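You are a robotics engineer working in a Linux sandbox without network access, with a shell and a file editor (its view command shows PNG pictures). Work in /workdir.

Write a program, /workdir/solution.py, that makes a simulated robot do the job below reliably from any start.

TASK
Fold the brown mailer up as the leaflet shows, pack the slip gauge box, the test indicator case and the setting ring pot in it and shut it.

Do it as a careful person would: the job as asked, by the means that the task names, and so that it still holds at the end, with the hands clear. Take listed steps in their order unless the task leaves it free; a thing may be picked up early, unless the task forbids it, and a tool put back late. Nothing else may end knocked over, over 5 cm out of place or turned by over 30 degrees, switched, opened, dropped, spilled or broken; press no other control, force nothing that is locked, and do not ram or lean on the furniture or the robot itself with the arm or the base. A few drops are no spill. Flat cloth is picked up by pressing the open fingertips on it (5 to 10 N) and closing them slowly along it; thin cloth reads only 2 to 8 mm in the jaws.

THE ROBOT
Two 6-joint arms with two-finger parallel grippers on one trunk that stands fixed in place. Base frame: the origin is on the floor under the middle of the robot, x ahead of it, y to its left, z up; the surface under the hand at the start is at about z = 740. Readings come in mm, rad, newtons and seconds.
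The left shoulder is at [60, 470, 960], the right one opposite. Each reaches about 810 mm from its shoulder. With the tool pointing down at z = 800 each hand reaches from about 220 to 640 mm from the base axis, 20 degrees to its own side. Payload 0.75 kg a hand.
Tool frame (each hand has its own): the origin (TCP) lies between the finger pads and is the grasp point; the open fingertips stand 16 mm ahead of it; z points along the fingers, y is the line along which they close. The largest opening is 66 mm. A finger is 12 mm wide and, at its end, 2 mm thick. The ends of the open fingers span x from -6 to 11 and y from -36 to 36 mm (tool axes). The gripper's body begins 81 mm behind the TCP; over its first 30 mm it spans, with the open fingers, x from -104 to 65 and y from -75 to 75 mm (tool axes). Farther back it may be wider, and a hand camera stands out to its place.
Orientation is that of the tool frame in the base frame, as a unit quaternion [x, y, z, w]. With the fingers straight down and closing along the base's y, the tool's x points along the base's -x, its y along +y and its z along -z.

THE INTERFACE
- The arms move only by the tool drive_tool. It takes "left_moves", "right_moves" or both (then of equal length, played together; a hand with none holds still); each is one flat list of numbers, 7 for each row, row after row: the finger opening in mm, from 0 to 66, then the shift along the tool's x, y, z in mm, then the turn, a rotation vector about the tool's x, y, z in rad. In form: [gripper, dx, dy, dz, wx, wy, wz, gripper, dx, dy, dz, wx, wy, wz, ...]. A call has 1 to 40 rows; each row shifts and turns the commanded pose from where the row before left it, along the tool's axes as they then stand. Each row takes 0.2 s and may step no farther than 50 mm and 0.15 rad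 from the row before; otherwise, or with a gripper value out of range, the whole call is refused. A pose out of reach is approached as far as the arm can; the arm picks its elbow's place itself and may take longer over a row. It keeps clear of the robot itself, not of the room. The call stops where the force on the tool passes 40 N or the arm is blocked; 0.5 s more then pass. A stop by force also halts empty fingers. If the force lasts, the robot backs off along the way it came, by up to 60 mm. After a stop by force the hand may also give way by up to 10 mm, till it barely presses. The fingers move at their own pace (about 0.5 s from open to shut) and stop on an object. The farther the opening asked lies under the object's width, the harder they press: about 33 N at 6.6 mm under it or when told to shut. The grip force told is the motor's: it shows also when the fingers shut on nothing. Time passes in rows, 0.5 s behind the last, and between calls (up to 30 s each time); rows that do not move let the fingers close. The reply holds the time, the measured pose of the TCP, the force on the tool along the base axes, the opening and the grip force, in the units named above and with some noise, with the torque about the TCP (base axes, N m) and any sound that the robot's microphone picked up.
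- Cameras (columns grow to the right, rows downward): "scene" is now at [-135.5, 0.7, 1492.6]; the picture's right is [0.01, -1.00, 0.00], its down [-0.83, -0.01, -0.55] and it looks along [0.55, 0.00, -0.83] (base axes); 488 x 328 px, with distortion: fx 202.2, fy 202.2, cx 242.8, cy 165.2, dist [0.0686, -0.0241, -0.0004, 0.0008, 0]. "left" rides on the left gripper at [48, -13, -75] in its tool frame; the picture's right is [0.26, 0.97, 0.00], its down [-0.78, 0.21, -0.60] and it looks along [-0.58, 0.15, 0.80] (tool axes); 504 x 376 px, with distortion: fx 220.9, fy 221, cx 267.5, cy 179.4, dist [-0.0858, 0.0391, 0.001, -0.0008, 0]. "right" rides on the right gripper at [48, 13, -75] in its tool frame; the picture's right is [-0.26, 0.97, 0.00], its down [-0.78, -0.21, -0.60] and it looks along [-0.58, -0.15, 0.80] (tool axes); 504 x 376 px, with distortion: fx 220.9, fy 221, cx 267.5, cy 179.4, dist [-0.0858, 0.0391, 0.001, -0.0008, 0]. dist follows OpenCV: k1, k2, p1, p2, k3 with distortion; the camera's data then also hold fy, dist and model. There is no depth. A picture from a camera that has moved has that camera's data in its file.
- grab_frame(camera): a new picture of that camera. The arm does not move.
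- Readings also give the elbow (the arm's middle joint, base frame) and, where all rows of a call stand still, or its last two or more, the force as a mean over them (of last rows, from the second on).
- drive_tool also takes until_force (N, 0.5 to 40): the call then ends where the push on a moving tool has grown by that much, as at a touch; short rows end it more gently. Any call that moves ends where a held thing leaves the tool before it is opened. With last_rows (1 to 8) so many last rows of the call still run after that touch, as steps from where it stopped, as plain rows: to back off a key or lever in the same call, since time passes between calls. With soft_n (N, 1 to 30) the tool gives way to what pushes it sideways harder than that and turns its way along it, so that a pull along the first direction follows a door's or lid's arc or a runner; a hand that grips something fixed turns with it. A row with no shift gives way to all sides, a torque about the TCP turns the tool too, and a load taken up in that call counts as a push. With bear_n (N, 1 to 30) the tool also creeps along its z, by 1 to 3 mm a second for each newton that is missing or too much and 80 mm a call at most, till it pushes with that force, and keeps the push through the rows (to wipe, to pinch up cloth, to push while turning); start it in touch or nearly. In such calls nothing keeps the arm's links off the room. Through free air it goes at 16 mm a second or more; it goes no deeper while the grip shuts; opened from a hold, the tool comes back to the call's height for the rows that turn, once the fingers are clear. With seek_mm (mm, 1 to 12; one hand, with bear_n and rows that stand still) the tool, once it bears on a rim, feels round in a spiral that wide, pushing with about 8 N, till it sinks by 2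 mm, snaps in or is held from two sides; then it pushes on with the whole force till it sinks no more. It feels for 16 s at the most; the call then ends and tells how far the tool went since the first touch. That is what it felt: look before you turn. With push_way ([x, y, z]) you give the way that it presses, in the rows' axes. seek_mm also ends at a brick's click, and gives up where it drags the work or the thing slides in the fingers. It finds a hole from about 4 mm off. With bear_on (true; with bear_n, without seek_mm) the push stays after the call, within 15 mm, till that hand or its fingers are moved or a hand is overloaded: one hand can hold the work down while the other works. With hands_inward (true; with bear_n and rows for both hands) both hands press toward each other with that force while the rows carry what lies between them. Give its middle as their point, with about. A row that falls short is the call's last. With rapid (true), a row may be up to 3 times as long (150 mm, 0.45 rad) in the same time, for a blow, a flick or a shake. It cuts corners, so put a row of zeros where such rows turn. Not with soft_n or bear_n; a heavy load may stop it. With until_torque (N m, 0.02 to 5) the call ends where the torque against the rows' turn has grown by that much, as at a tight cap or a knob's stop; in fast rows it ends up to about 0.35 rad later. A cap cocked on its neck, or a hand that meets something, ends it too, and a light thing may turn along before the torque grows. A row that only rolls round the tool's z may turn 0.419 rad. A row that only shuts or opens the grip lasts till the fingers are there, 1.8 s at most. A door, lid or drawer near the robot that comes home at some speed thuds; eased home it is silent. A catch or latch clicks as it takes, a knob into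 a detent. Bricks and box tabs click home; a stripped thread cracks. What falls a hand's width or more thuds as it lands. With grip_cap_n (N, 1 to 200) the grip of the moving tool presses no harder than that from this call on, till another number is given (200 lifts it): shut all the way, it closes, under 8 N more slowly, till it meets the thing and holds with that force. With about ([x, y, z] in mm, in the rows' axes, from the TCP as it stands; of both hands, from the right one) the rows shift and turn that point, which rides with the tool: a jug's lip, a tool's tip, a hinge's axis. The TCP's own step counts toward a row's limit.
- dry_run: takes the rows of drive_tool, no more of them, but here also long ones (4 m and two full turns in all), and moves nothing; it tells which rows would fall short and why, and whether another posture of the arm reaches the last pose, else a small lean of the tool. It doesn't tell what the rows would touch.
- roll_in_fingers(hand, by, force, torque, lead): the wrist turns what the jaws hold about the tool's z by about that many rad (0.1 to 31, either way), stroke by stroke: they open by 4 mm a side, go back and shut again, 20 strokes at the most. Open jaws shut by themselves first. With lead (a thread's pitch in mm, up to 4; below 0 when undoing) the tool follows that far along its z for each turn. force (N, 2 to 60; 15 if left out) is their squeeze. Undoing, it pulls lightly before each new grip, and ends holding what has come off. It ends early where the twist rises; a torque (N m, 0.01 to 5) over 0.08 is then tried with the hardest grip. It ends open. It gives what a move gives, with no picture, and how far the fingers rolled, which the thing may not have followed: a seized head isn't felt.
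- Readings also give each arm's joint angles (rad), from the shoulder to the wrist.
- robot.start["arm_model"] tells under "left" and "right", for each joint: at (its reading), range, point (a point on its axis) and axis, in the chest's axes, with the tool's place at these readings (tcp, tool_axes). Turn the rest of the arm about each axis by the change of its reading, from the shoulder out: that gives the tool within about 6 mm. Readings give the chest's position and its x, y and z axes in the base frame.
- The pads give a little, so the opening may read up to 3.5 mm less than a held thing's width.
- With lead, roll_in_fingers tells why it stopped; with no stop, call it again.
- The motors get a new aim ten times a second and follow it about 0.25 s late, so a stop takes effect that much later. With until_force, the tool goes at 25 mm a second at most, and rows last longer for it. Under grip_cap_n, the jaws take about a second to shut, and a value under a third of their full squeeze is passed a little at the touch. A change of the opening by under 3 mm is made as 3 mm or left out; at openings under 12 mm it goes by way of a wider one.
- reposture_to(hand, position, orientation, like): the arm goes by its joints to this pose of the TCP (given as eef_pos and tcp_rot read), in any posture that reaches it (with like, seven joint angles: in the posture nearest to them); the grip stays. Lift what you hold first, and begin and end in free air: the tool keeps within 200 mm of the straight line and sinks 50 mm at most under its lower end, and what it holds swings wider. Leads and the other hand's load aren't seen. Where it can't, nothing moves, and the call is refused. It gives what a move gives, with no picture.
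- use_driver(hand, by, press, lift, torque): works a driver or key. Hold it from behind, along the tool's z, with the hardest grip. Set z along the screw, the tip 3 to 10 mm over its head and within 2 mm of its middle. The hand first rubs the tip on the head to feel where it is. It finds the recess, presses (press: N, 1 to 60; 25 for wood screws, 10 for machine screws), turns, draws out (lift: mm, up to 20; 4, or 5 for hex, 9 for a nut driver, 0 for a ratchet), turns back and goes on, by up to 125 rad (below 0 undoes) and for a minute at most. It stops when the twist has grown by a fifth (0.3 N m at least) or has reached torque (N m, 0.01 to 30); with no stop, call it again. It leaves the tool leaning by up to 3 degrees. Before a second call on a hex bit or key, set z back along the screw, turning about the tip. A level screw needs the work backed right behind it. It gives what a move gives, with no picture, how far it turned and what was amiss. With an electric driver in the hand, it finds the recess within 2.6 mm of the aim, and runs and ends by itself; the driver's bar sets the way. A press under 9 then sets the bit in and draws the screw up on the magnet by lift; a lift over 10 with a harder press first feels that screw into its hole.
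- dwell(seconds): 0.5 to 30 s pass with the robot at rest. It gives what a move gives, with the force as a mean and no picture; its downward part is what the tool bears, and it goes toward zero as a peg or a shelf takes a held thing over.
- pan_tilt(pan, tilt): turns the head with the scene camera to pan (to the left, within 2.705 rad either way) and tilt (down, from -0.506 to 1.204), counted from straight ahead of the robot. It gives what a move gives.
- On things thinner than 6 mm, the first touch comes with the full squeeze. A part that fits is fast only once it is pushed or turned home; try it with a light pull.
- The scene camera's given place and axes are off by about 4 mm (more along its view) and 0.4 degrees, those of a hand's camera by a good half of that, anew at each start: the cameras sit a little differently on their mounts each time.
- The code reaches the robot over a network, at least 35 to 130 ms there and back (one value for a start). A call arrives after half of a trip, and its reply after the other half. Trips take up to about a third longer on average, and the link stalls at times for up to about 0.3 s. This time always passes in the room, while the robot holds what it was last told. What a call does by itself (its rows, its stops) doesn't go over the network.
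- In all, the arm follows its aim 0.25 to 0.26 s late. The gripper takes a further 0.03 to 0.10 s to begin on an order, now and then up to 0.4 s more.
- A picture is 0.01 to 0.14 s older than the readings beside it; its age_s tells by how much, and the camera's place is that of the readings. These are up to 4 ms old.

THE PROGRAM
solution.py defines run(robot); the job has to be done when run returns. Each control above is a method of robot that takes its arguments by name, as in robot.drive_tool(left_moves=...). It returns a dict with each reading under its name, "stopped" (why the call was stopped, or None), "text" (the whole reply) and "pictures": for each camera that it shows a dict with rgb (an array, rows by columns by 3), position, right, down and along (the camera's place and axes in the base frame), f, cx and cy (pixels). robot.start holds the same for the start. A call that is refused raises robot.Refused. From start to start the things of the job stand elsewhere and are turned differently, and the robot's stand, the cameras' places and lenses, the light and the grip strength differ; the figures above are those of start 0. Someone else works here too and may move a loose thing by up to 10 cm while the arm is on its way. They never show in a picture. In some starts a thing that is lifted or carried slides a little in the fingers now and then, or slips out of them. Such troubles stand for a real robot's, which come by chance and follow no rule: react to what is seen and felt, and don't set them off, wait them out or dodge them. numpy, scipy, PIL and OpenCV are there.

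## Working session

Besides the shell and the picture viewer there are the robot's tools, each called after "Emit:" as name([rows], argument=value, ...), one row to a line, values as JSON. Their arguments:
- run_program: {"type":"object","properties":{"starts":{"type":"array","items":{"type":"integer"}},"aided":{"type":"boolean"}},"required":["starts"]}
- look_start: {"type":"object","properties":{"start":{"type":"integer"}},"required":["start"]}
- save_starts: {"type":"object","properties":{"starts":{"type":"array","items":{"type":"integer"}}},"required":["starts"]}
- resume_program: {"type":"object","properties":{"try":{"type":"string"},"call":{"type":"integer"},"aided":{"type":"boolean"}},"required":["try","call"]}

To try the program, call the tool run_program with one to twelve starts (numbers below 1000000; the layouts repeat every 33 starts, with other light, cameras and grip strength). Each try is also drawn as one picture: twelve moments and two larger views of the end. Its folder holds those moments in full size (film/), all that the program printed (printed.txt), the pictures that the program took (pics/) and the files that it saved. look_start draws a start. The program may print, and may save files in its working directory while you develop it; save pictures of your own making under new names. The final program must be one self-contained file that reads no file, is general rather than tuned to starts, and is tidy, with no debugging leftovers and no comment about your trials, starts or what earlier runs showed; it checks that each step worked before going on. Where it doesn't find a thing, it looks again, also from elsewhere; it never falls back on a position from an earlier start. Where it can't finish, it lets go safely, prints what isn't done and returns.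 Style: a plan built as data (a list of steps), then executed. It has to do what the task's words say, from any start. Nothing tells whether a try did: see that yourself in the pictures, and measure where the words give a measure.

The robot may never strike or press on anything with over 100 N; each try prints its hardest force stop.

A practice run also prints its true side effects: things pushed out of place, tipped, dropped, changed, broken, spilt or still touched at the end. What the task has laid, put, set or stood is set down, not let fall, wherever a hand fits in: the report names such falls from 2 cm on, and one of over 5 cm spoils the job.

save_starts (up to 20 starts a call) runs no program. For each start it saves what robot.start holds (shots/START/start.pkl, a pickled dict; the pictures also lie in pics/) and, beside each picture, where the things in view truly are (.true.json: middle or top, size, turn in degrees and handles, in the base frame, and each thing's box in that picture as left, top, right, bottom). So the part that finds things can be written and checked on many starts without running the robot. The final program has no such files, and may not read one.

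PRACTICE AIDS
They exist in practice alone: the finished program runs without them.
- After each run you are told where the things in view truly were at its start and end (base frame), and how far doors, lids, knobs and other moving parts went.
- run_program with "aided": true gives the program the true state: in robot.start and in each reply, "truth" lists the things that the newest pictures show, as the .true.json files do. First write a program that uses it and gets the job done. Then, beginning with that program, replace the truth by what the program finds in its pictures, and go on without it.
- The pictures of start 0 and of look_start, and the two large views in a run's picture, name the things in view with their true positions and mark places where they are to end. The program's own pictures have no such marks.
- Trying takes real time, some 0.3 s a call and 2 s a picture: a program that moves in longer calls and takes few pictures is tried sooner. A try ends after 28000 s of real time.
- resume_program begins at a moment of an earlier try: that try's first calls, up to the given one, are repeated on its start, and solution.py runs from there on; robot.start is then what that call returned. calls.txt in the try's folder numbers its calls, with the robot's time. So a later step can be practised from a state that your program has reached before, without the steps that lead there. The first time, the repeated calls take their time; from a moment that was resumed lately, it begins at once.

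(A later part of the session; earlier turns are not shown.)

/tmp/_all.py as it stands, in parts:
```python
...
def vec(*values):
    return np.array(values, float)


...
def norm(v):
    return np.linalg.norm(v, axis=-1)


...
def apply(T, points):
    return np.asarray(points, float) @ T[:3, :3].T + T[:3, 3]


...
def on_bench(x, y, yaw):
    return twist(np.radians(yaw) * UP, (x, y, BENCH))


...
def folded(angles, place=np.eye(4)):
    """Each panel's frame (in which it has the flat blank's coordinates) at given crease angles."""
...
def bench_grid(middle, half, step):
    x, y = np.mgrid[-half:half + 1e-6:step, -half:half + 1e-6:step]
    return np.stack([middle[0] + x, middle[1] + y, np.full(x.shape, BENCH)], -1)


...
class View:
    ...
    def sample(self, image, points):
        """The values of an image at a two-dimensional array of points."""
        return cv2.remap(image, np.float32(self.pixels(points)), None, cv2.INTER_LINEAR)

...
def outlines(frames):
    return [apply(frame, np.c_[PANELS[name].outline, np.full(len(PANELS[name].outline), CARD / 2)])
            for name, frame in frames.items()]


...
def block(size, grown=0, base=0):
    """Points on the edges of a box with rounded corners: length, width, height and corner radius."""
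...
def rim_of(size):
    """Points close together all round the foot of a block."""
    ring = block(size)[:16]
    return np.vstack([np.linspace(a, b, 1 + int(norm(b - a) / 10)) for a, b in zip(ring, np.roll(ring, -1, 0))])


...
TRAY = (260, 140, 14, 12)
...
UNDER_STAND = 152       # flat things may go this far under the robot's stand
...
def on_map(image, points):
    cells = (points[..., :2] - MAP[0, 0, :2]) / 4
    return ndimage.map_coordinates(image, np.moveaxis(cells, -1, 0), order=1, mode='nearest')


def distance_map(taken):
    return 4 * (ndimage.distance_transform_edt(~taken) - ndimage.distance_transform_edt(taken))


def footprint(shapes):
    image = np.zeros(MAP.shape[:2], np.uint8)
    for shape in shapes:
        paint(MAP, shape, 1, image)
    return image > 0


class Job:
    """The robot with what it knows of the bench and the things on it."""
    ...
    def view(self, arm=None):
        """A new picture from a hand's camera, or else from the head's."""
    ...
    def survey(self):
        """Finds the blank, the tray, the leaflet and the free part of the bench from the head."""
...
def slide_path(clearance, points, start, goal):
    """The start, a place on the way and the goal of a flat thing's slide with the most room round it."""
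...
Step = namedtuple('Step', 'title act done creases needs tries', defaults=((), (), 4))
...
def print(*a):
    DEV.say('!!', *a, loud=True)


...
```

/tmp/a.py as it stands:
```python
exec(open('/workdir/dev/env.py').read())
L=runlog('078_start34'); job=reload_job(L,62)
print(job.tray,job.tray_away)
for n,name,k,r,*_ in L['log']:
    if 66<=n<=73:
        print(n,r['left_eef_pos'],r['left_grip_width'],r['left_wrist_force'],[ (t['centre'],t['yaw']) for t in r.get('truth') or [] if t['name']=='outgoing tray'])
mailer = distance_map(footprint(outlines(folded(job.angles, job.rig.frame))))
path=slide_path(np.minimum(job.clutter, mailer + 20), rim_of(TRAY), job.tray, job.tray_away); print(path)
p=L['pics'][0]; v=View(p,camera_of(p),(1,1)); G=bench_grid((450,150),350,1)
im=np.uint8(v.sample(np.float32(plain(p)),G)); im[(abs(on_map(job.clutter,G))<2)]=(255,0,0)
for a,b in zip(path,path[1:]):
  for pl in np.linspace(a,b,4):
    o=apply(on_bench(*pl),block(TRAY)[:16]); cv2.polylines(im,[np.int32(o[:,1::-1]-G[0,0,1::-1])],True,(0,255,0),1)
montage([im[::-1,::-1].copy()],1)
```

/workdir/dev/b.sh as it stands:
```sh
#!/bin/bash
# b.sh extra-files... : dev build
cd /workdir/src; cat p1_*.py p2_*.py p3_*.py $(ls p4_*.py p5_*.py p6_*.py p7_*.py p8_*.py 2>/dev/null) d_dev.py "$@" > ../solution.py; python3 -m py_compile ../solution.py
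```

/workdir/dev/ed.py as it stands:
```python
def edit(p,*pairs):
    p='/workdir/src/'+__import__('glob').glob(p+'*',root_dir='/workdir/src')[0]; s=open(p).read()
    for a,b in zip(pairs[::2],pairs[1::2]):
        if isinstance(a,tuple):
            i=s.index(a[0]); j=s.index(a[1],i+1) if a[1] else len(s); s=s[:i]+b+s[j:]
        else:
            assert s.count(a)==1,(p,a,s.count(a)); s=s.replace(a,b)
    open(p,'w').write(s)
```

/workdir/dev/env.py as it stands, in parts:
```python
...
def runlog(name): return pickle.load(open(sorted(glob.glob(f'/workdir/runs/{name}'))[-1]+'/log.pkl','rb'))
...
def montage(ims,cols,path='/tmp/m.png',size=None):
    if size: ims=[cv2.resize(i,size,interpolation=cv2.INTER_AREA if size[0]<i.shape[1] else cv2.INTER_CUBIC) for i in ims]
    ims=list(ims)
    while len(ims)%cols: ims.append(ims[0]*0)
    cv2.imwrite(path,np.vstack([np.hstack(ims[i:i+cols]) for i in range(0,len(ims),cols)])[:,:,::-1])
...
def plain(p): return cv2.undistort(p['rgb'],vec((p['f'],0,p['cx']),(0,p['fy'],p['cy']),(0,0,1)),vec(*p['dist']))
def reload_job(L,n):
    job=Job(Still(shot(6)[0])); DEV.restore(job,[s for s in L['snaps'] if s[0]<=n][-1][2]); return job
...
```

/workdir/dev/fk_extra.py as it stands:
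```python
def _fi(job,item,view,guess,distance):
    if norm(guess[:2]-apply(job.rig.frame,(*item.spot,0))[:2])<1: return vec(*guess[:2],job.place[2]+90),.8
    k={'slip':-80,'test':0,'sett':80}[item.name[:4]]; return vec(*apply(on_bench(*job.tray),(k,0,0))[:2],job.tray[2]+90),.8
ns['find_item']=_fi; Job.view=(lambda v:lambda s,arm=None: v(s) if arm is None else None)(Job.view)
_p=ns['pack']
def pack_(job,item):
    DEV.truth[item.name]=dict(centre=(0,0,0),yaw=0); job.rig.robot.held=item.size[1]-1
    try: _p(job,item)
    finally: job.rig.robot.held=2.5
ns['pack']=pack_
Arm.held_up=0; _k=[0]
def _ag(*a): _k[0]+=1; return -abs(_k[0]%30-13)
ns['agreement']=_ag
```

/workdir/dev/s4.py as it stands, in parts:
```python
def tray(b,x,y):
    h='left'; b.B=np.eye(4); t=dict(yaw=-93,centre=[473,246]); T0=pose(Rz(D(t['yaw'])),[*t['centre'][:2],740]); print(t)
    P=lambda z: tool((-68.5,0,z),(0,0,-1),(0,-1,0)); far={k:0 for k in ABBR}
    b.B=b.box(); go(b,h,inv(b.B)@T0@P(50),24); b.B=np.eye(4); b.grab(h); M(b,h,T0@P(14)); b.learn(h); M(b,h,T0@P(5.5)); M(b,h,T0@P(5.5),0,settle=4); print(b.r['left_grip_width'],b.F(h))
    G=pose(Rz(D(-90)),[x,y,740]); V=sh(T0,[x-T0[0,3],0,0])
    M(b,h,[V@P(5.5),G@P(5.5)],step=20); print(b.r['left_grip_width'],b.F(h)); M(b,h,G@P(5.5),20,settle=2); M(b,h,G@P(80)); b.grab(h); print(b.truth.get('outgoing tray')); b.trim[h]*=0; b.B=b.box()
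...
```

View /tmp/m.png

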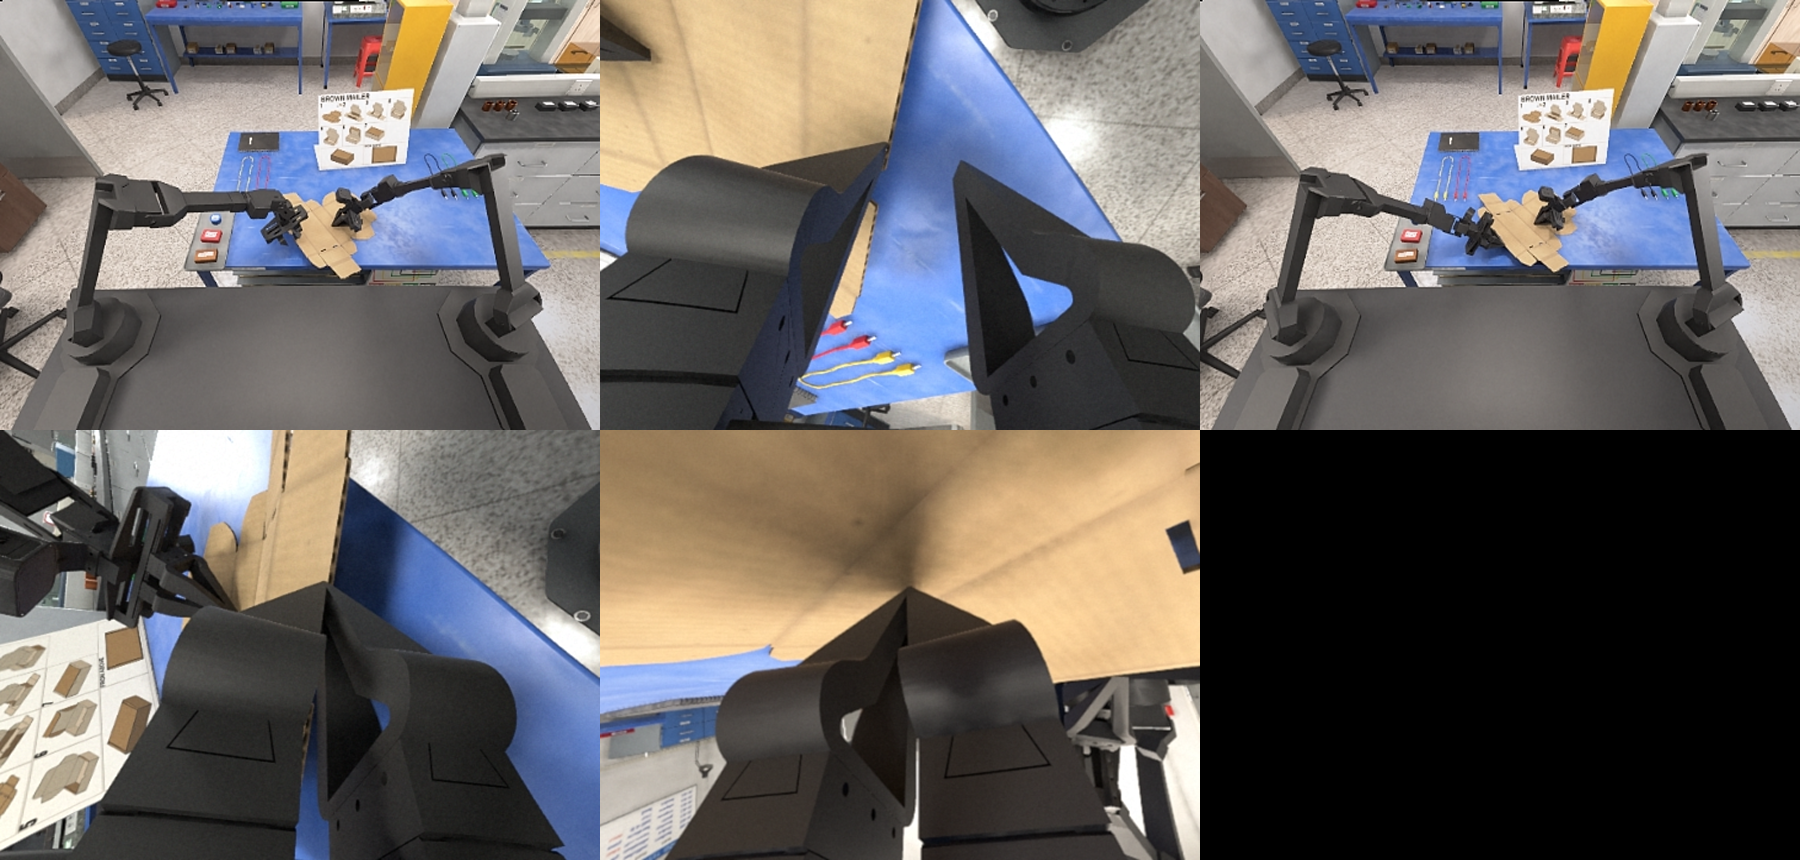

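```bash
cd /workdir && sed -i 's/if 66<=n<=73:/if 0:/' /tmp/a.py && python3 /tmp/a.py | cut -c1-900 | head -50
```

```text
[458.3  87.  173. ] [358. 366. 180.]
[array([458.3,  87. , 173. ]), array([306.2, 167.8, 138.4]), array([358., 366., 180.])]
```

View /tmp/m.png

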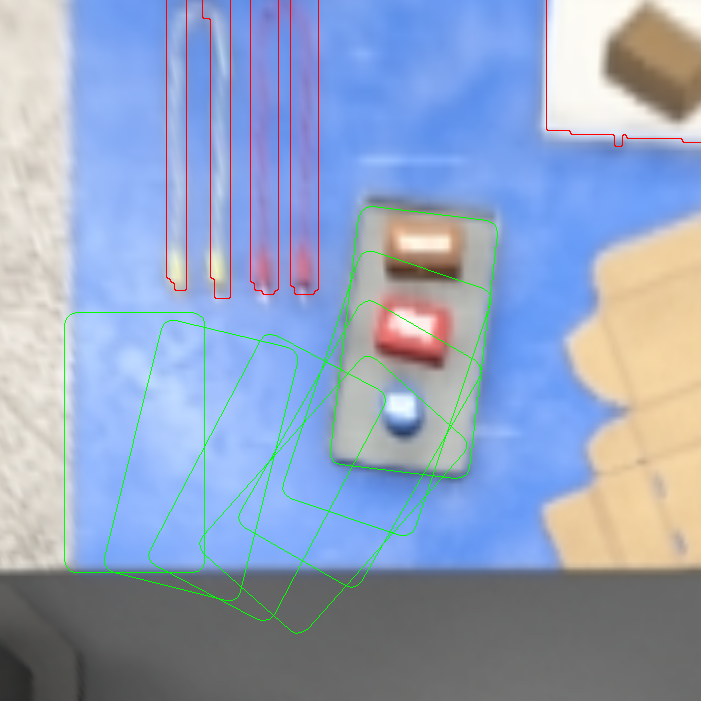

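```bash
cd /workdir && cat > /tmp/e.py <<'E'
import sys; sys.path.insert(0,'/workdir/dev')
from ed import edit
edit('p5',
"        self.rig.obstacles = [self.mailer_distance, self.leaflet_distance]\n",
"        self.rig.obstacles = [self.mailer_distance, self.leaflet_distance]\n        self.notes.add('charted exactly' if self.rounds else 'charted')\n")
edit('p6',
"lacks = (24 - on_map(job.clutter, points),", "lacks = (40 - on_map(job.clutter, points),",
"np.maximum(30 - room, 0) ** 2", "np.maximum(40 - room, 0) ** 2",
"2 * (spots[..., 0] - UNDER_STAND) + 30", "2 * (spots[..., 0] - UNDER_STAND) + 40")
edit('p8',
"Job.survey, lambda job: job.tray is not None),", "Job.survey, lambda job: 'charted' in job.notes),",
"    Step('slide the tray aside', park_tray,\n         lambda", "    Step('find the things more exactly', Job.survey, lambda job: 'charted exactly' in job.notes),\n    Step('slide the tray aside', park_tray, lambda")
E
python3 /tmp/e.py; cat > /tmp/a.py <<'E'
import sys
exec(open('/workdir/dev/env.py').read())
def rect(t): return apply(on_bench(*t['centre'][:2],t['yaw']+90),rim_of((46,12,0,2)))
for d in sorted(glob.glob('/workdir/runs/07[5678]*')):
    L=pickle.load(open(d+'/log.pkl','rb'))
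    sn=[s for s in L['snaps'] if 'tray aside' in s[1]]
    if not sn: continue
    job=reload_job(L,sn[0][0]); old=job.tray_away; p=L['pics'][0]
    job.rig.call=lambda *a,**k:dict(pictures=dict(scene=p)); job.survey()
    T=[t for l in L['log'] if l[0]<=sn[0][0]+9 for t in l[3].get('truth') or []]
    plugs={tuple(t['centre']):t for t in T if 'plug' in t['name']}; tr=[t for t in T if t['name']=='outgoing tray'][0]
    mailer = distance_map(footprint(outlines(folded(job.angles, job.rig.frame))))
    path=slide_path(np.minimum(job.clutter, mailer + 20), rim_of(TRAY), job.tray, job.tray_away)
    P=np.vstack([rect(t) for t in plugs.values()]) if plugs else vec((9e3,0,0))
    gaps=[norm(apply(on_bench(*pl),rim_of(TRAY))[:,None,:2]-P[:,:2]).min() for a,b in zip(path,path[1:]) for pl in np.linspace(a,b,12)]
    xs=[apply(on_bench(*pl),rim_of(TRAY))[:,0].min() for a,b in zip(path,path[1:]) for pl in np.linspace(a,b,12)]
    print(d[-10:],old,job.tray_away,'err',job.tray[:2]-tr['centre'][:2],'gap %.0f %.0f %.0f'%(gaps[0],min(gaps),gaps[-1]),'xmin %.0f'%min(xs),job.flat_site)
E
python3 /tmp/a.py
```

```text
77_start33 [388. 360. 180.] [388. 360. 180.] err [ 2.  12.7] gap 68 27 64 xmin 256 [ 408.  -42. -152.]
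77_start34 [358. 366. 180.] [322. 366. 180.] err [-2.   3.3] gap 34 26 27 xmin 159 [ 392.  -42. -158.]
77_start35 [388. 360. 180.] [376. 360. 180.] err [-3.3  5.7] gap 540 540 860 xmin 210 [ 408.  -42. -152.]
77_start37 [388. 360.   0.] [388. 360. 180.] err [ 6.3 -3.7] gap 88 11 11 xmin 219 [ 408.  -42. -152.]
77_start38 [388. 360.   0.] [382. 372.   0.] err [11.3  7.3] gap 171 17 17 xmin 211 [ 408.  -42. -152.]
77_start40 [382. 360. 180.] [364. 360. 180.] err [-3.   2.3] gap 35 27 35 xmin 214 [ 408.  -42. -152.]
77_start41 [376. 360.   0.] [370. 360.   0.] err [ 1.7 -2. ] gap 62 17 29 xmin 224 [ 408.  -42. -152.]
77_start46 [382. 252. 180.] [382. 324. 180.] err [-5.  7.] gap 84 31 108 xmin 221 [ 408.  -42. -152.]
78_start34 [358. 366. 180.] [322. 366. 180.] err [-2.   3.3] gap 34 26 27 xmin 159 [ 392.  -42. -158.]
78_start43 [388. 360.   0.] [388. 360.   0.] err [-3.7  0.7] gap 37 30 61 xmin 257 [ 408.  -42. -152.]
78_start45 [340. 360.   0.] [310. 360.   0.] err [-5.3  0.7] gap 30 29 39 xmin 162 [ 392.  -36. -158.]
78_start48 [394. 324. 180.] [394. 324. 180.] err [-1.   2.3] gap 594 594 876 xmin 262 [ 408.  -42. -152.]
78_start49 [334. 360.   0.] [328. 360.   0.] err [ 3. -1.] gap 30 18 21 xmin 175 [ 384.  -24. -146.]
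78_start50 [388. 360.   0.] [382. 384.   0.] err [-0.3  0.7] gap 39 17 17 xmin 194 [ 408.  -42. -152.]
78_start51 [382. 240.   0.] [364. 246.   0.] err [-5.3  4. ] gap 595 567 747 xmin 212 [ 408.  -42. -152.]
78_start52 [382. 360. 180.] [370. 360. 180.] err [2. 1.] gap 85 20 29 xmin 221 [ 408.  -42. -152.]
78_start53 [394. 360.   0.] [394. 360.   0.] err [3.3 5.3] gap 29 23 55 xmin 262 [ 408.  -42. -152.]
78_start54 [334. 360.   0.] [328. 360.   0.] err [ 3.7 -3. ] gap 60 18 21 xmin 168 [ 392.  -42. -152.]
```

```bash
cd /workdir && cat > /tmp/a2.py <<'E'
import sys
exec(open('/workdir/dev/env.py').read())
def rect(t): return apply(on_bench(*t['centre'][:2],t['yaw']+90),block((46,12,0,2))[:16])
ims=[]
for d in ('077_start37','077_start38','078_start50','078_start49'):
    L=runlog(d); sn=[s for s in L['snaps'] if 'tray aside' in s[1]]
    job=reload_job(L,sn[0][0]); p=L['pics'][0]
    job.rig.call=lambda *a,**k:dict(pictures=dict(scene=p)); job.survey(); v=job.view()
    T=[t for l in L['log'] if l[0]<=sn[0][0]+9 for t in l[3].get('truth') or []]
    plugs={tuple(t['centre']):t for t in T if 'plug' in t['name']}
    mailer = distance_map(footprint(outlines(folded(job.angles, job.rig.frame))))
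    path=slide_path(np.minimum(job.clutter, mailer + 20), rim_of(TRAY), job.tray, job.tray_away)
    G=bench_grid((450,330),220,1)
    im=np.uint8(v.sample(np.float32(plain(p)),G)); im[(abs(on_map(job.clutter,G))<1.2)]=(255,0,0); im[(abs(on_map(job.support,G)-45)<0.7)]=(0,0,0)
    for t in plugs.values(): cv2.polylines(im,[np.int32(rect(t)[:,1::-1]-G[0,0,1::-1])],True,(255,255,0),1)
    for pl in path:
        o=apply(on_bench(*pl),block(TRAY)[:16]); cv2.polylines(im,[np.int32(o[:,1::-1]-G[0,0,1::-1])],True,(0,255,0),1)
    ims.append(im[::-1,::-1].copy())
montage(ims,4)
E
python3 /tmp/a2.py
```

```text
(no output)
```

View /tmp/m.png

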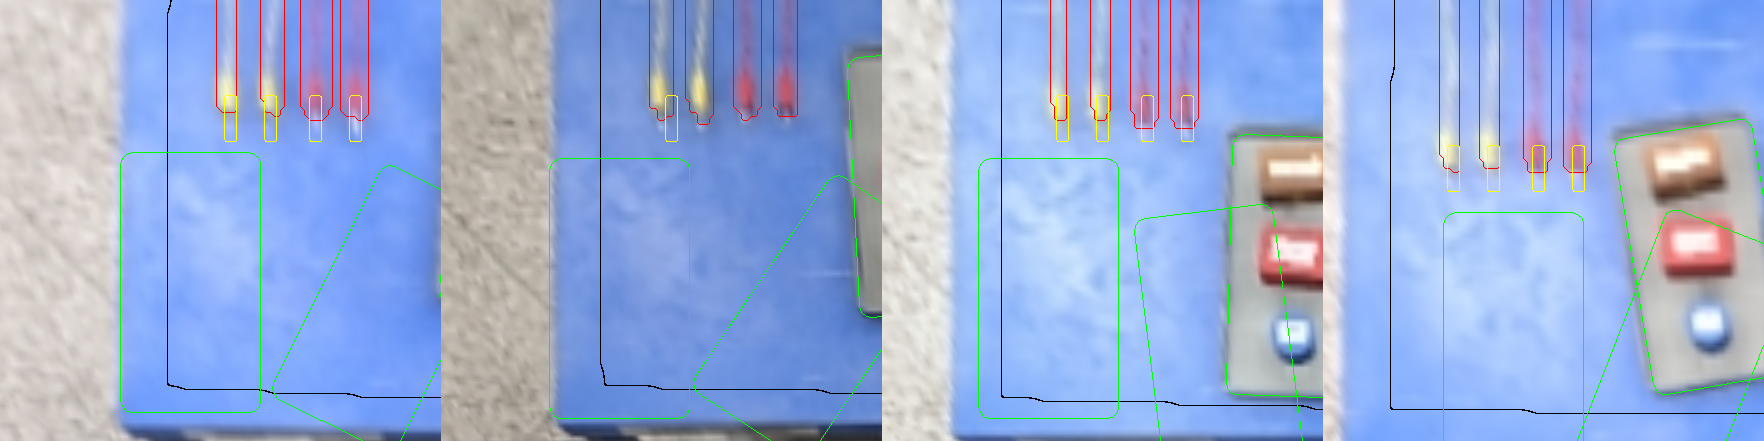

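```bash
cd /workdir && dev/b.sh && (python3 dev/fk.py $(seq 0 16) > /tmp/f1.txt 2>&1 & python3 dev/fk.py $(seq 17 32) > /tmp/f2.txt 2>&1; wait); cat /tmp/f1.txt /tmp/f2.txt | sed -E "s/'back wall up:bench': -?[0-9]+,? ?//; s/'ings in and :stand': 3//" | cut -c1-200 | grep -v '{}$'; cat /tmp/f1.txt /tmp/f2.txt | wc -l
```

```text
1 t 772 leaf [ 635. -255.   -4.] tray [444.3  84.7 171.5] [322. 360. 180.] drags 4 {'blank betwee:arms': -4, }
5 t 787 leaf [ 830. -225.    0.] tray [474.7  59.    3. ] [388. 360.   0.] drags 5 {'blank betwee:arms': -5, }
6 t 772 leaf [ 640. -145.  -16.] tray [360.3  21.7 176. ] [286. 324. 180.] drags 4 {'back wall up:leaf': 1, }
33
```

```bash
cd /workdir && cat /tmp/f1.txt /tmp/f2.txt | sed -E 's/ t .*drags/:/; s/\{.*//' | tr '\n' ' '; python3 dev/fk.py -v 5 | grep -A8 'tray aside' | cut -c1-150
```

```text
0: 3  1: 4  2: 3  3: 3  4: 3  5: 5  6: 4  7: 2  8: 2  9: 2  10: 2  11: 2  12: 3  13: 3  14: 1  15: 3  16: 1  17: 2  18: 4  19: 2  20: 2  21: 3  22: 3  23: 3  24: 3  25: 4  26: 2  27: 3  28: 2  29: 2  30: 3  31: 3  32: 2       14 == slide the tray aside  t=31
     27 == slide the blank between the hands  t=61
     34 == slide the blank between the hands 1 t=74
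     42 == slide the blank between the hands 2 t=89
     50 == slide the blank between the hands 3 t=102
     58 == slide the blank between the hands 4 t=120
     66 == get to know the arms at the site  t=137
     68 == break the front and back creases  t=138
     77 seesaw 24 24
```

Emit:
run_program(starts=[55,56,58,60,62,63,65,36,39,42,44,47], aided=true)

```text
start 55: the program ran to its end; ended at 1037 s after 603 calls; force stops 0; side effects: none; picture: runs/079_start55/film.png
truly, at the start (base frame, mm): brown mailer middle [364.0, -213.0, 741.0], turned -79.0 degrees; slip gauge box middle [428.0, 125.0, 754.0], turned 100.0 degrees; brown mailer inside top [368.0, -212.0, 743.0], turned -79.0 degrees; test indicator case middle [508.0, 134.0, 754.0], turned 91.0 degrees; setting ring pot middle [585.0, 143.0, 754.0], turned 96.0 degrees; brown mailer front wall middle [283.0, -228.0, 741.0], turned to 0.0 degrees (shut 90.0, open 0.0); brown mailer back wall middle [446.0, -198.0, 741.0], turned to -0.0 degrees (shut 90.0, open 0.0); brown mailer left outer wall middle [341.0, -90.0, 741.0], turned to -0.0 degrees (shut 90.0, open 0.0); brown mailer right outer wall middle [387.0, -336.0, 741.0], turned to -0.0 degrees (shut 90.0, open 0.0); brown mailer left front ear middle [262.0, -110.0, 741.0], turned to -0.0 degrees (shut 90.0, open 0.0); brown mailer left back ear middle [422.0, -80.0, 741.0], turned to 0.0 degrees (shut 90.0, open 0.0); brown mailer right front ear middle [306.0, -345.0, 741.0], turned to -0.0 degrees (shut 90.0, open 0.0); brown mailer right back ear middle [466.0, -315.0, 741.0], turned to 0.0 degrees (shut 90.0, open 0.0); brown mailer left wall top middle [335.0, -61.0, 741.0], turned to 0.0 degrees (shut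 90.0, open 0.0); brown mailer right wall top middle [392.0, -365.0, 741.0], turned to 0.0 degrees (shut 90.0, open 0.0); brown mailer lid middle [526.0, -183.0, 741.0], turned to -0.0 degrees (shut 90.0, open 0.0)
truly, at the end (base frame, mm): brown mailer left wall top middle [400.0, 4.0, 795.0], turned to 80.3 degrees (shut 90.0, open 0.0); brown mailer right wall top middle [400.0, -186.0, 795.0], turned to 80.0 degrees (shut 90.0, open 0.0); brown mailer left lid wing middle [400.0, -3.0, 773.0], turned to 88.8 degrees (shut 90.0, open 0.0); brown mailer left outer wall middle [400.0, 8.0, 768.0], turned to 89.6 degrees (shut 90.0, open 0.0); brown mailer left inner wall middle [400.0, 1.0, 770.0], turned to 98.8 degrees (shut 90.0, open 0.0); brown mailer right lid wing middle [400.0, -178.0, 773.0], turned to 88.8 degrees (shut 90.0, open 0.0); brown mailer right inner wall middle [400.0, -182.0, 770.0], turned to 99.1 degrees (shut 90.0, open 0.0); brown mailer right outer wall middle [400.0, -189.0, 768.0], turned to 89.6 degrees (shut 90.0, open 0.0); brown mailer lid middle [401.0, -91.0, 792.0], turned to 91.5 degrees (shut 90.0, open 0.0); brown mailer front wall middle [343.0, -91.0, 768.0], turned to 89.4 degrees (shut 90.0, open 0.0); brown mailer tuck flap middle [346.0, -91.0, 767.0], turned to 88.0 degrees (shut 90.0, open 0.0); brown mailer back wall middle [456.0, -91.0, 768.0], turned to 90.9 degrees (shut 90.0, open 0.0); outgoing tray middle [508.0, 133.0, 747.0], turned 94.0 degrees; red banana plug middle [552.0, 245.0, 746.0], turned -90.0 degrees; red banana plug middle [552.0, 285.0, 746.0], turned -90.0 degrees; yellow banana plug middle [552.0, 330.0, 746.0], turned -90.0 degrees
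truly, parts that move: brown mailer front wall turns from 90 (shut) to 0 (open) degrees: 0 at the start, 0 to 91.4 on the way, 89.4 at the end; brown mailer back wall turns from 90 (shut) to 0 (open) degrees: -0 at the start, -0 to 160.8 on the way, 90.9 at the end; brown mailer left outer wall turns from 90 (shut) to 0 (open) degrees: -0 at the start, -0 to 90.5 on the way, 89.6 at the end; brown mailer right outer wall turns from 90 (shut) to 0 (open) degrees: -0 at the start, -0 to 90.5 on the way, 89.6 at the end; brown mailer left front ear turns from 90 (shut) to 0 (open) degrees: -0 at the start, -0 to 157.4 on the way, 89.5 at the end; brown mailer left back ear turns from 90 (shut) to 0 (open) degrees: 0 at the start, -73.8 to 152.2 on the way, 89.5 at the end; brown mailer right front ear turns from 90 (shut) to 0 (open) degrees: -0 at the start, -0 to 154.2 on the way, 89.5 at the end; brown mailer right back ear turns from 90 (shut) to 0 (open) degrees: 0 at the start, -73.8 to 150.5 on the way, 89.5 at the end

start 56: the program ran to its end; ended at 968 s after 544 calls; force stops 0; side effects: parcel tray was pushed out of place; picture: runs/079_start56/film.png
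truly, at the start (base frame, mm): brown mailer middle [366.0, -157.0, 741.0], turned -60.0 degrees; slip gauge box middle [546.0, 145.0, 754.0], turned -93.0 degrees; brown mailer inside top [369.0, -155.0, 743.0], turned -60.0 degrees; test indicator case middle [466.0, 155.0, 754.0], turned -102.0 degrees; setting ring pot middle [389.0, 165.0, 754.0], turned -97.0 degrees; brown mailer back wall middle [438.0, -116.0, 741.0], turned to -0.0 degrees (shut 90.0, open 0.0); brown mailer front wall middle [294.0, -199.0, 741.0], turned to 0.0 degrees (shut 90.0, open 0.0); brown mailer right outer wall middle [428.0, -266.0, 741.0], turned to -0.0 degrees (shut 90.0, open 0.0); brown mailer right back ear middle [496.0, -220.0, 741.0], turned to 0.0 degrees (shut 90.0, open 0.0); brown mailer left outer wall middle [303.0, -49.0, 741.0], turned to -0.0 degrees (shut 90.0, open 0.0); brown mailer left back ear middle [377.0, -13.0, 741.0], turned to 0.0 degrees (shut 90.0, open 0.0); brown mailer lid middle [508.0, -75.0, 741.0], turned to -0.0 degrees (shut 90.0, open 0.0); brown mailer right wall top middle [443.0, -291.0, 741.0], turned to 0.0 degrees (shut 90.0, open 0.0); brown mailer right front ear middle [355.0, -302.0, 741.0], turned to -0.0 degrees (shut 90.0, open 0.0); brown mailer left wall top middle [289.0, -23.0, 741.0], turned to 0.0 degrees (shut 90.0, open 0.0); brown mailer left front ear middle [235.0, -94.0, 741.0], turned to -0.0 degrees (shut 90.0, open 0.0)
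truly, at the end (base frame, mm): brown mailer middle [413.0, -14.0, 741.0], turned -90.0 degrees; slip gauge box middle [419.0, -71.0, 753.0], turned 180.0 degrees; brown mailer inside top [417.0, -14.0, 743.0], turned -90.0 degrees; test indicator case middle [415.0, 37.0, 753.0], turned 176.0 degrees; setting ring pot middle [414.0, -18.0, 753.0], turned 146.0 degrees; brown mailer left lid wing middle [469.0, 93.0, 851.0], turned to 0.3 degrees (shut 90.0, open 0.0); brown mailer right lid wing middle [469.0, -120.0, 851.0], turned to -0.6 degrees (shut 90.0, open 0.0); brown mailer tuck flap middle [450.0, -14.0, 918.0], turned to 50.8 degrees (shut 90.0, open 0.0); brown mailer left wall top middle [413.0, 81.0, 795.0], turned to 79.5 degrees (shut 90.0, open 0.0); brown mailer right wall top middle [413.0, -109.0, 795.0], turned to 80.0 degrees (shut 90.0, open 0.0); brown mailer lid middle [469.0, -14.0, 849.0], turned to 1.3 degrees (shut 90.0, open 0.0); brown mailer left inner wall middle [413.0, 78.0, 770.0], turned to 99.6 degrees (shut 90.0, open 0.0); brown mailer left outer wall middle [413.0, 85.0, 768.0], turned to 89.6 degrees (shut 90.0, open 0.0); brown mailer right inner wall middle [413.0, -105.0, 770.0], turned to 99.1 degrees (shut 90.0, open 0.0); brown mailer right outer wall middle [413.0, -112.0, 768.0], turned to 89.6 degrees (shut 90.0, open 0.0); brown mailer front wall middle [356.0, -14.0, 768.0], turned to 89.8 degrees (shut 90.0, open 0.0)
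truly, parts that move: brown mailer back wall turns from 90 (shut) to 0 (open) degrees: -0 at the start, -0 to 161.5 on the way, 89.5 at the end; brown mailer front wall turns from 90 (shut) to 0 (open) degrees: 0 at the start, 0 to 91 on the way, 89.8 at the end; brown mailer right outer wall turns from 90 (shut) to 0 (open) degrees: -0 at the start, -0 to 90.5 on the way, 89.6 at the end; brown mailer right back ear turns from 90 (shut) to 0 (open) degrees: 0 at the start, -75.9 to 154.8 on the way, 89.5 at the end; brown mailer left outer wall turns from 90 (shut) to 0 (open) degrees: -0 at the start, -0 to 90.4 on the way, 89.6 at the end; brown mailer left back ear turns from 90 (shut) to 0 (open) degrees: 0 at the start, -75.9 to 148.1 on the way, 89.5 at the end; brown mailer lid turns from 90 (shut) to 0 (open) degrees: -0 at the start, -0 to 2.6 on the way, 1.3 at the end; brown mailer right wall top turns from 90 (shut) to 0 (open) degrees: 0 at the start, 0 to 99.1 on the way, 80 at the end

start 58: the program ran to its end; ended at 966 s after 526 calls; force stops 0; side effects: parcel tray was pushed out of place; picture: runs/079_start58/film.png
truly, at the start (base frame, mm): brown mailer middle [436.0, -322.0, 741.0], turned -70.0 degrees; slip gauge box middle [475.0, 42.0, 754.0], turned -89.0 degrees; brown mailer inside top [440.0, -320.0, 743.0], turned -70.0 degrees; test indicator case middle [395.0, 46.0, 754.0], turned -98.0 degrees; setting ring pot middle [318.0, 49.0, 754.0], turned -93.0 degrees; outgoing tray middle [395.0, 46.0, 747.0], turned -93.0 degrees; brown mailer front wall middle [358.0, -350.0, 741.0], turned to 0.0 degrees (shut 90.0, open 0.0); brown mailer left front ear middle [318.0, -237.0, 741.0], turned to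 -0.0 degrees (shut 90.0, open 0.0); brown mailer left outer wall middle [393.0, -204.0, 741.0], turned to -0.0 degrees (shut 90.0, open 0.0); brown mailer left wall top middle [383.0, -176.0, 741.0], turned to 0.0 degrees (shut 90.0, open 0.0); brown mailer left inner wall middle [373.0, -149.0, 741.0], turned to 0.0 degrees (shut 90.0, open 0.0); brown mailer back wall middle [514.0, -293.0, 741.0], turned to -0.0 degrees (shut 90.0, open 0.0); brown mailer left back ear middle [472.0, -181.0, 741.0], turned to 0.0 degrees (shut 90.0, open 0.0); brown mailer right front ear middle [400.0, -462.0, 741.0], turned to -0.0 degrees (shut 90.0, open 0.0); brown mailer right outer wall middle [479.0, -439.0, 741.0], turned to -0.0 degrees (shut 90.0, open 0.0); brown mailer right wall top middle [489.0, -467.0, 741.0], turned to 0.0 degrees (shut 90.0, open 0.0)
truly, at the end (base frame, mm): brown mailer middle [405.0, -16.0, 741.0], turned -90.0 degrees; slip gauge box middle [406.0, -75.0, 753.0], turned -177.0 degrees; brown mailer inside top [409.0, -16.0, 743.0], turned -90.0 degrees; test indicator case middle [407.0, 38.0, 753.0], turned 176.0 degrees; setting ring pot middle [403.0, -19.0, 753.0], turned 149.0 degrees; brown mailer left lid wing middle [462.0, 90.0, 851.0], turned to 0.1 degrees (shut 90.0, open 0.0); brown mailer tuck flap middle [444.0, -16.0, 918.0], turned to 51.5 degrees (shut 90.0, open 0.0); brown mailer right lid wing middle [462.0, -122.0, 851.0], turned to -0.4 degrees (shut 90.0, open 0.0); brown mailer left wall top middle [406.0, 80.0, 795.0], turned to 80.4 degrees (shut 90.0, open 0.0); brown mailer right wall top middle [405.0, -111.0, 795.0], turned to 80.2 degrees (shut 90.0, open 0.0); brown mailer lid middle [462.0, -16.0, 849.0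], turned to 0.8 degrees (shut 90.0, open 0.0); brown mailer left inner wall middle [406.0, 76.0, 770.0], turned to 98.7 degrees (shut 90.0, open 0.0); brown mailer left outer wall middle [406.0, 83.0, 768.0], turned to 89.5 degrees (shut 90.0, open 0.0); brown mailer right inner wall middle [405.0, -107.0, 770.0], turned to 99.0 degrees (shut 90.0, open 0.0); brown mailer right outer wall middle [405.0, -114.0, 768.0], turned to 89.5 degrees (shut 90.0, open 0.0); brown mailer front wall middle [349.0, -15.0, 768.0], turned to 90.0 degrees (shut 90.0, open 0.0)
truly, parts that move: brown mailer front wall turns from 90 (shut) to 0 (open) degrees: 0 at the start, 0 to 91.4 on the way, 90 at the end; brown mailer left front ear turns from 90 (shut) to 0 (open) degrees: -0 at the start, -0 to 156.2 on the way, 89.5 at the end; brown mailer left outer wall turns from 90 (shut) to 0 (open) degrees: -0 at the start, -0 to 90.5 on the way, 89.5 at the end; brown mailer left wall top turns from 90 (shut) to 0 (open) degrees: 0 at the start, -0.4 to 98.7 on the way, 80.4 at the end; brown mailer left inner wall turns from 90 (shut) to 0 (open) degrees: 0 at the start, 0 to 109.7 on the way, 98.7 at the end; brown mailer back wall turns from 90 (shut) to 0 (open) degrees: -0 at the start, -0 to 161.4 on the way, 89.5 at the end; brown mailer left back ear turns from 90 (shut) to 0 (open) degrees: 0 at the start, -75.6 to 152.6 on the way, 89.5 at the end; brown mailer right front ear turns from 90 (shut) to 0 (open) degrees: -0 at the start, -0 to 153.1 on the way, 89.5 at the end

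start 60: the program ran to its end; ended at 792 s after 419 calls; force stops 0; side effects: parcel tray was pushed out of place; picture: runs/079_start60/film.png
truly, at the start (base frame, mm): brown mailer middle [369.0, -233.0, 741.0], turned -105.0 degrees; slip gauge box middle [459.0, 66.0, 754.0], turned -82.0 degrees; brown mailer inside top [373.0, -234.0, 743.0], turned -105.0 degrees; test indicator case middle [379.0, 61.0, 754.0], turned -91.0 degrees; setting ring pot middle [301.0, 55.0, 754.0], turned -86.0 degrees; brown mailer front wall middle [289.0, -211.0, 741.0], turned to 0.0 degrees (shut 90.0, open 0.0); brown mailer back wall middle [450.0, -254.0, 741.0], turned to -0.0 degrees (shut 90.0, open 0.0); brown mailer left outer wall middle [401.0, -112.0, 741.0], turned to -0.0 degrees (shut 90.0, open 0.0); brown mailer right outer wall middle [337.0, -353.0, 741.0], turned to -0.0 degrees (shut 90.0, open 0.0); brown mailer left front ear middle [321.0, -96.0, 741.0], turned to -0.0 degrees (shut 90.0, open 0.0); brown mailer right front ear middle [260.0, -327.0, 741.0], turned to -0.0 degrees (shut 90.0, open 0.0); brown mailer left back ear middle [479.0, -138.0, 741.0], turned to 0.0 degrees (shut 90.0, open 0.0); brown mailer right back ear middle [418.0, -369.0, 741.0], turned to 0.0 degrees (shut 90.0, open 0.0); brown mailer left wall top middle [409.0, -83.0, 741.0], turned to 0.0 degrees (shut 90.0, open 0.0); brown mailer right wall top middle [330.0, -382.0, 741.0], turned to 0.0 degrees (shut 90.0, open 0.0); brown mailer lid middle [528.0, -274.0, 741.0], turned to -0.0 degrees (shut 90.0, open 0.0)
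truly, at the end (base frame, mm): brown mailer middle [412.0, -14.0, 741.0], turned -89.0 degrees; slip gauge box middle [401.0, 359.0, 754.0], turned -85.0 degrees; brown mailer inside top [416.0, -14.0, 743.0], turned -89.0 degrees; test indicator case middle [321.0, 359.0, 754.0], turned -94.0 degrees; setting ring pot middle [243.0, 358.0, 754.0], turned -89.0 degrees; brown mailer left lid wing middle [468.0, 93.0, 851.0], turned to 0.1 degrees (shut 90.0, open 0.0); brown mailer right lid wing middle [471.0, -119.0, 851.0], turned to 0.3 degrees (shut 90.0, open 0.0); brown mailer tuck flap middle [469.0, -13.0, 927.0], turned to 1.3 degrees (shut 90.0, open 0.0); brown mailer left wall top middle [411.0, 81.0, 795.0], turned to 80.0 degrees (shut 90.0, open 0.0); brown mailer right wall top middle [414.0, -109.0, 795.0], turned to 80.2 degrees (shut 90.0, open 0.0); brown mailer lid middle [469.0, -13.0, 849.0], turned to 0.3 degrees (shut 90.0, open 0.0); brown mailer left inner wall middle [411.0, 78.0, 770.0], turned to 99.1 degrees (shut 90.0, open 0.0); brown mailer left outer wall middle [411.0, 85.0, 768.0], turned to 89.6 degrees (shut 90.0, open 0.0); brown mailer right inner wall middle [414.0, -105.0, 770.0], turned to 99.0 degrees (shut 90.0, open 0.0); brown mailer right outer wall middle [414.0, -112.0, 768.0], turned to 89.6 degrees (shut 90.0, open 0.0); brown mailer front wall middle [356.0, -15.0, 768.0], turned to 89.8 degrees (shut 90.0, open 0.0)
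truly, parts that move: brown mailer front wall turns from 90 (shut) to 0 (open) degrees: 0 at the start, 0 to 91.2 on the way, 89.8 at the end; brown mailer back wall turns from 90 (shut) to 0 (open) degrees: -0 at the start, -0 to 160.3 on the way, 89.6 at the end; brown mailer left outer wall turns from 90 (shut) to 0 (open) degrees: -0 at the start, -0 to 90.4 on the way, 89.6 at the end; brown mailer right outer wall turns from 90 (shut) to 0 (open) degrees: -0 at the start, -0 to 90.5 on the way, 89.6 at the end; brown mailer left front ear turns from 90 (shut) to 0 (open) degrees: -0 at the start, -0 to 157.4 on the way, 89.5 at the end; brown mailer right front ear turns from 90 (shut) to 0 (open) degrees: -0 at the start, -0 to 149.2 on the way, 89.5 at the end; brown mailer left back ear turns from 90 (shut) to 0 (open) degrees: 0 at the start, -71.9 to 151.9 on the way, 89.5 at the end; brown mailer right back ear turns from 90 (shut) to 0 (open) degrees: 0 at the start, -39.3 to 153.6 on the way, 89.5 at the end

start 62: the program ran to its end; ended at 989 s after 572 calls; force stops 0; side effects: none; picture: runs/079_start62/film.png
truly, at the start (base frame, mm): brown mailer middle [360.0, -80.0, 741.0], turned -70.0 degrees; slip gauge box middle [547.0, 184.0, 754.0], turned -105.0 degrees; brown mailer inside top [364.0, -78.0, 743.0], turned -70.0 degrees; test indicator case middle [472.0, 211.0, 754.0], turned -114.0 degrees; setting ring pot middle [398.0, 237.0, 754.0], turned -109.0 degrees; brown mailer front wall middle [283.0, -108.0, 741.0], turned to 0.0 degrees (shut 90.0, open 0.0); outgoing tray middle [472.0, 211.0, 747.0], turned -109.0 degrees; brown mailer left front ear middle [243.0, 4.0, 741.0], turned to -0.0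 degrees (shut 90.0, open 0.0); brown mailer left outer wall middle [317.0, 38.0, 741.0], turned to -0.0 degrees (shut 90.0, open 0.0); brown mailer right front ear middle [325.0, -220.0, 741.0], turned to -0.0 degrees (shut 90.0, open 0.0); brown mailer left wall top middle [307.0, 66.0, 741.0], turned to 0.0 degrees (shut 90.0, open 0.0); brown mailer left inner wall middle [297.0, 93.0, 741.0], turned to 0.0 degrees (shut 90.0, open 0.0); brown mailer back wall middle [438.0, -51.0, 741.0], turned to -0.0 degrees (shut 90.0, open 0.0); brown mailer right outer wall middle [403.0, -197.0, 741.0], turned to -0.0 degrees (shut 90.0, open 0.0); brown mailer left back ear middle [396.0, 61.0, 741.0], turned to 0.0 degrees (shut 90.0, open 0.0); red banana plug middle [552.0, 345.0, 746.0], turned -90.0 degrees
truly, at the end (base frame, mm): brown mailer left wall top middle [385.0, 56.0, 795.0], turned to 80.6 degrees (shut 90.0, open 0.0); brown mailer right wall top middle [386.0, -135.0, 795.0], turned to 79.9 degrees (shut 90.0, open 0.0); brown mailer left lid wing middle [384.0, 48.0, 773.0], turned to 88.8 degrees (shut 90.0, open 0.0); brown mailer left outer wall middle [385.0, 59.0, 768.0], turned to 89.6 degrees (shut 90.0, open 0.0); brown mailer left inner wall middle [385.0, 52.0, 770.0], turned to 98.6 degrees (shut 90.0, open 0.0); brown mailer right lid wing middle [386.0, -127.0, 773.0], turned to 88.8 degrees (shut 90.0, open 0.0); brown mailer right inner wall middle [386.0, -131.0, 770.0], turned to 99.2 degrees (shut 90.0, open 0.0); brown mailer right outer wall middle [386.0, -138.0, 768.0], turned to 89.6 degrees (shut 90.0, open 0.0); brown mailer lid middle [386.0, -39.0, 792.0], turned to 91.1 degrees (shut 90.0, open 0.0); brown mailer front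 wall middle [328.0, -40.0, 768.0], turned to 89.2 degrees (shut 90.0, open 0.0); brown mailer tuck flap middle [331.0, -40.0, 767.0], turned to 88.4 degrees (shut 90.0, open 0.0); brown mailer back wall middle [441.0, -39.0, 768.0], turned to 91.3 degrees (shut 90.0, open 0.0); outgoing tray middle [476.0, 209.0, 747.0], turned -109.0 degrees; red banana plug middle [552.0, 345.0, 746.0], turned -90.0 degrees; black banana plug middle [552.0, -425.0, 746.0], turned -90.0 degrees; red banana plug middle [552.0, 385.0, 746.0], turned -90.0 degrees
truly, parts that move: brown mailer front wall turns from 90 (shut) to 0 (open) degrees: 0 at the start, 0 to 91.5 on the way, 89.2 at the end; brown mailer left front ear turns from 90 (shut) to 0 (open) degrees: -0 at the start, -0 to 159.5 on the way, 89.5 at the end; brown mailer left outer wall turns from 90 (shut) to 0 (open) degrees: -0 at the start, -0 to 90.5 on the way, 89.6 at the end; brown mailer right front ear turns from 90 (shut) to 0 (open) degrees: -0 at the start, -0 to 153.5 on the way, 89.5 at the end; brown mailer left wall top turns from 90 (shut) to 0 (open) degrees: 0 at the start, -0.3 to 98.9 on the way, 80.6 at the end; brown mailer left inner wall turns from 90 (shut) to 0 (open) degrees: 0 at the start, 0 to 107.3 on the way, 98.6 at the end; brown mailer back wall turns from 90 (shut) to 0 (open) degrees: -0 at the start, -0 to 161.4 on the way, 91.3 at the end; brown mailer right outer wall turns from 90 (shut) to 0 (open) degrees: -0 at the start, -0 to 90.5 on the way, 89.6 at the end

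start 63: the program ran to its end; ended at 1073 s after 607 calls; force stops 0; side effects: none; picture: runs/079_start63/film.png
truly, at the start (base frame, mm): brown mailer middle [394.0, -284.0, 741.0], turned -77.0 degrees; slip gauge box middle [510.0, 159.0, 754.0], turned -80.0 degrees; brown mailer inside top [398.0, -283.0, 743.0], turned -77.0 degrees; test indicator case middle [430.0, 151.0, 754.0], turned -89.0 degrees; setting ring pot middle [352.0, 143.0, 754.0], turned -84.0 degrees; brown mailer left front ear middle [287.0, -186.0, 741.0], turned to -0.0 degrees (shut 90.0, open 0.0); brown mailer left wall top middle [359.0, -133.0, 741.0], turned to 0.0 degrees (shut 90.0, open 0.0); brown mailer left outer wall middle [365.0, -162.0, 741.0], turned to -0.0 degrees (shut 90.0, open 0.0); brown mailer left inner wall middle [352.0, -105.0, 741.0], turned to 0.0 degrees (shut 90.0, open 0.0); brown mailer left back ear middle [446.0, -149.0, 741.0], turned to 0.0 degrees (shut 90.0, open 0.0); brown mailer front wall middle [313.0, -303.0, 741.0], turned to 0.0 degrees (shut 90.0, open 0.0); brown mailer back wall middle [475.0, -265.0, 741.0], turned to -0.0 degrees (shut 90.0, open 0.0); outgoing tray middle [430.0, 151.0, 747.0], turned -84.0 degrees; brown mailer left lid wing middle [531.0, -143.0, 741.0], turned to 0.0 degrees (shut 90.0, open 0.0); brown mailer lid middle [554.0, -247.0, 741.0], turned to -0.0 degrees (shut 90.0, open 0.0); brown mailer right front ear middle [342.0, -419.0, 741.0], turned to -0.0 degrees (shut 90.0, open 0.0)
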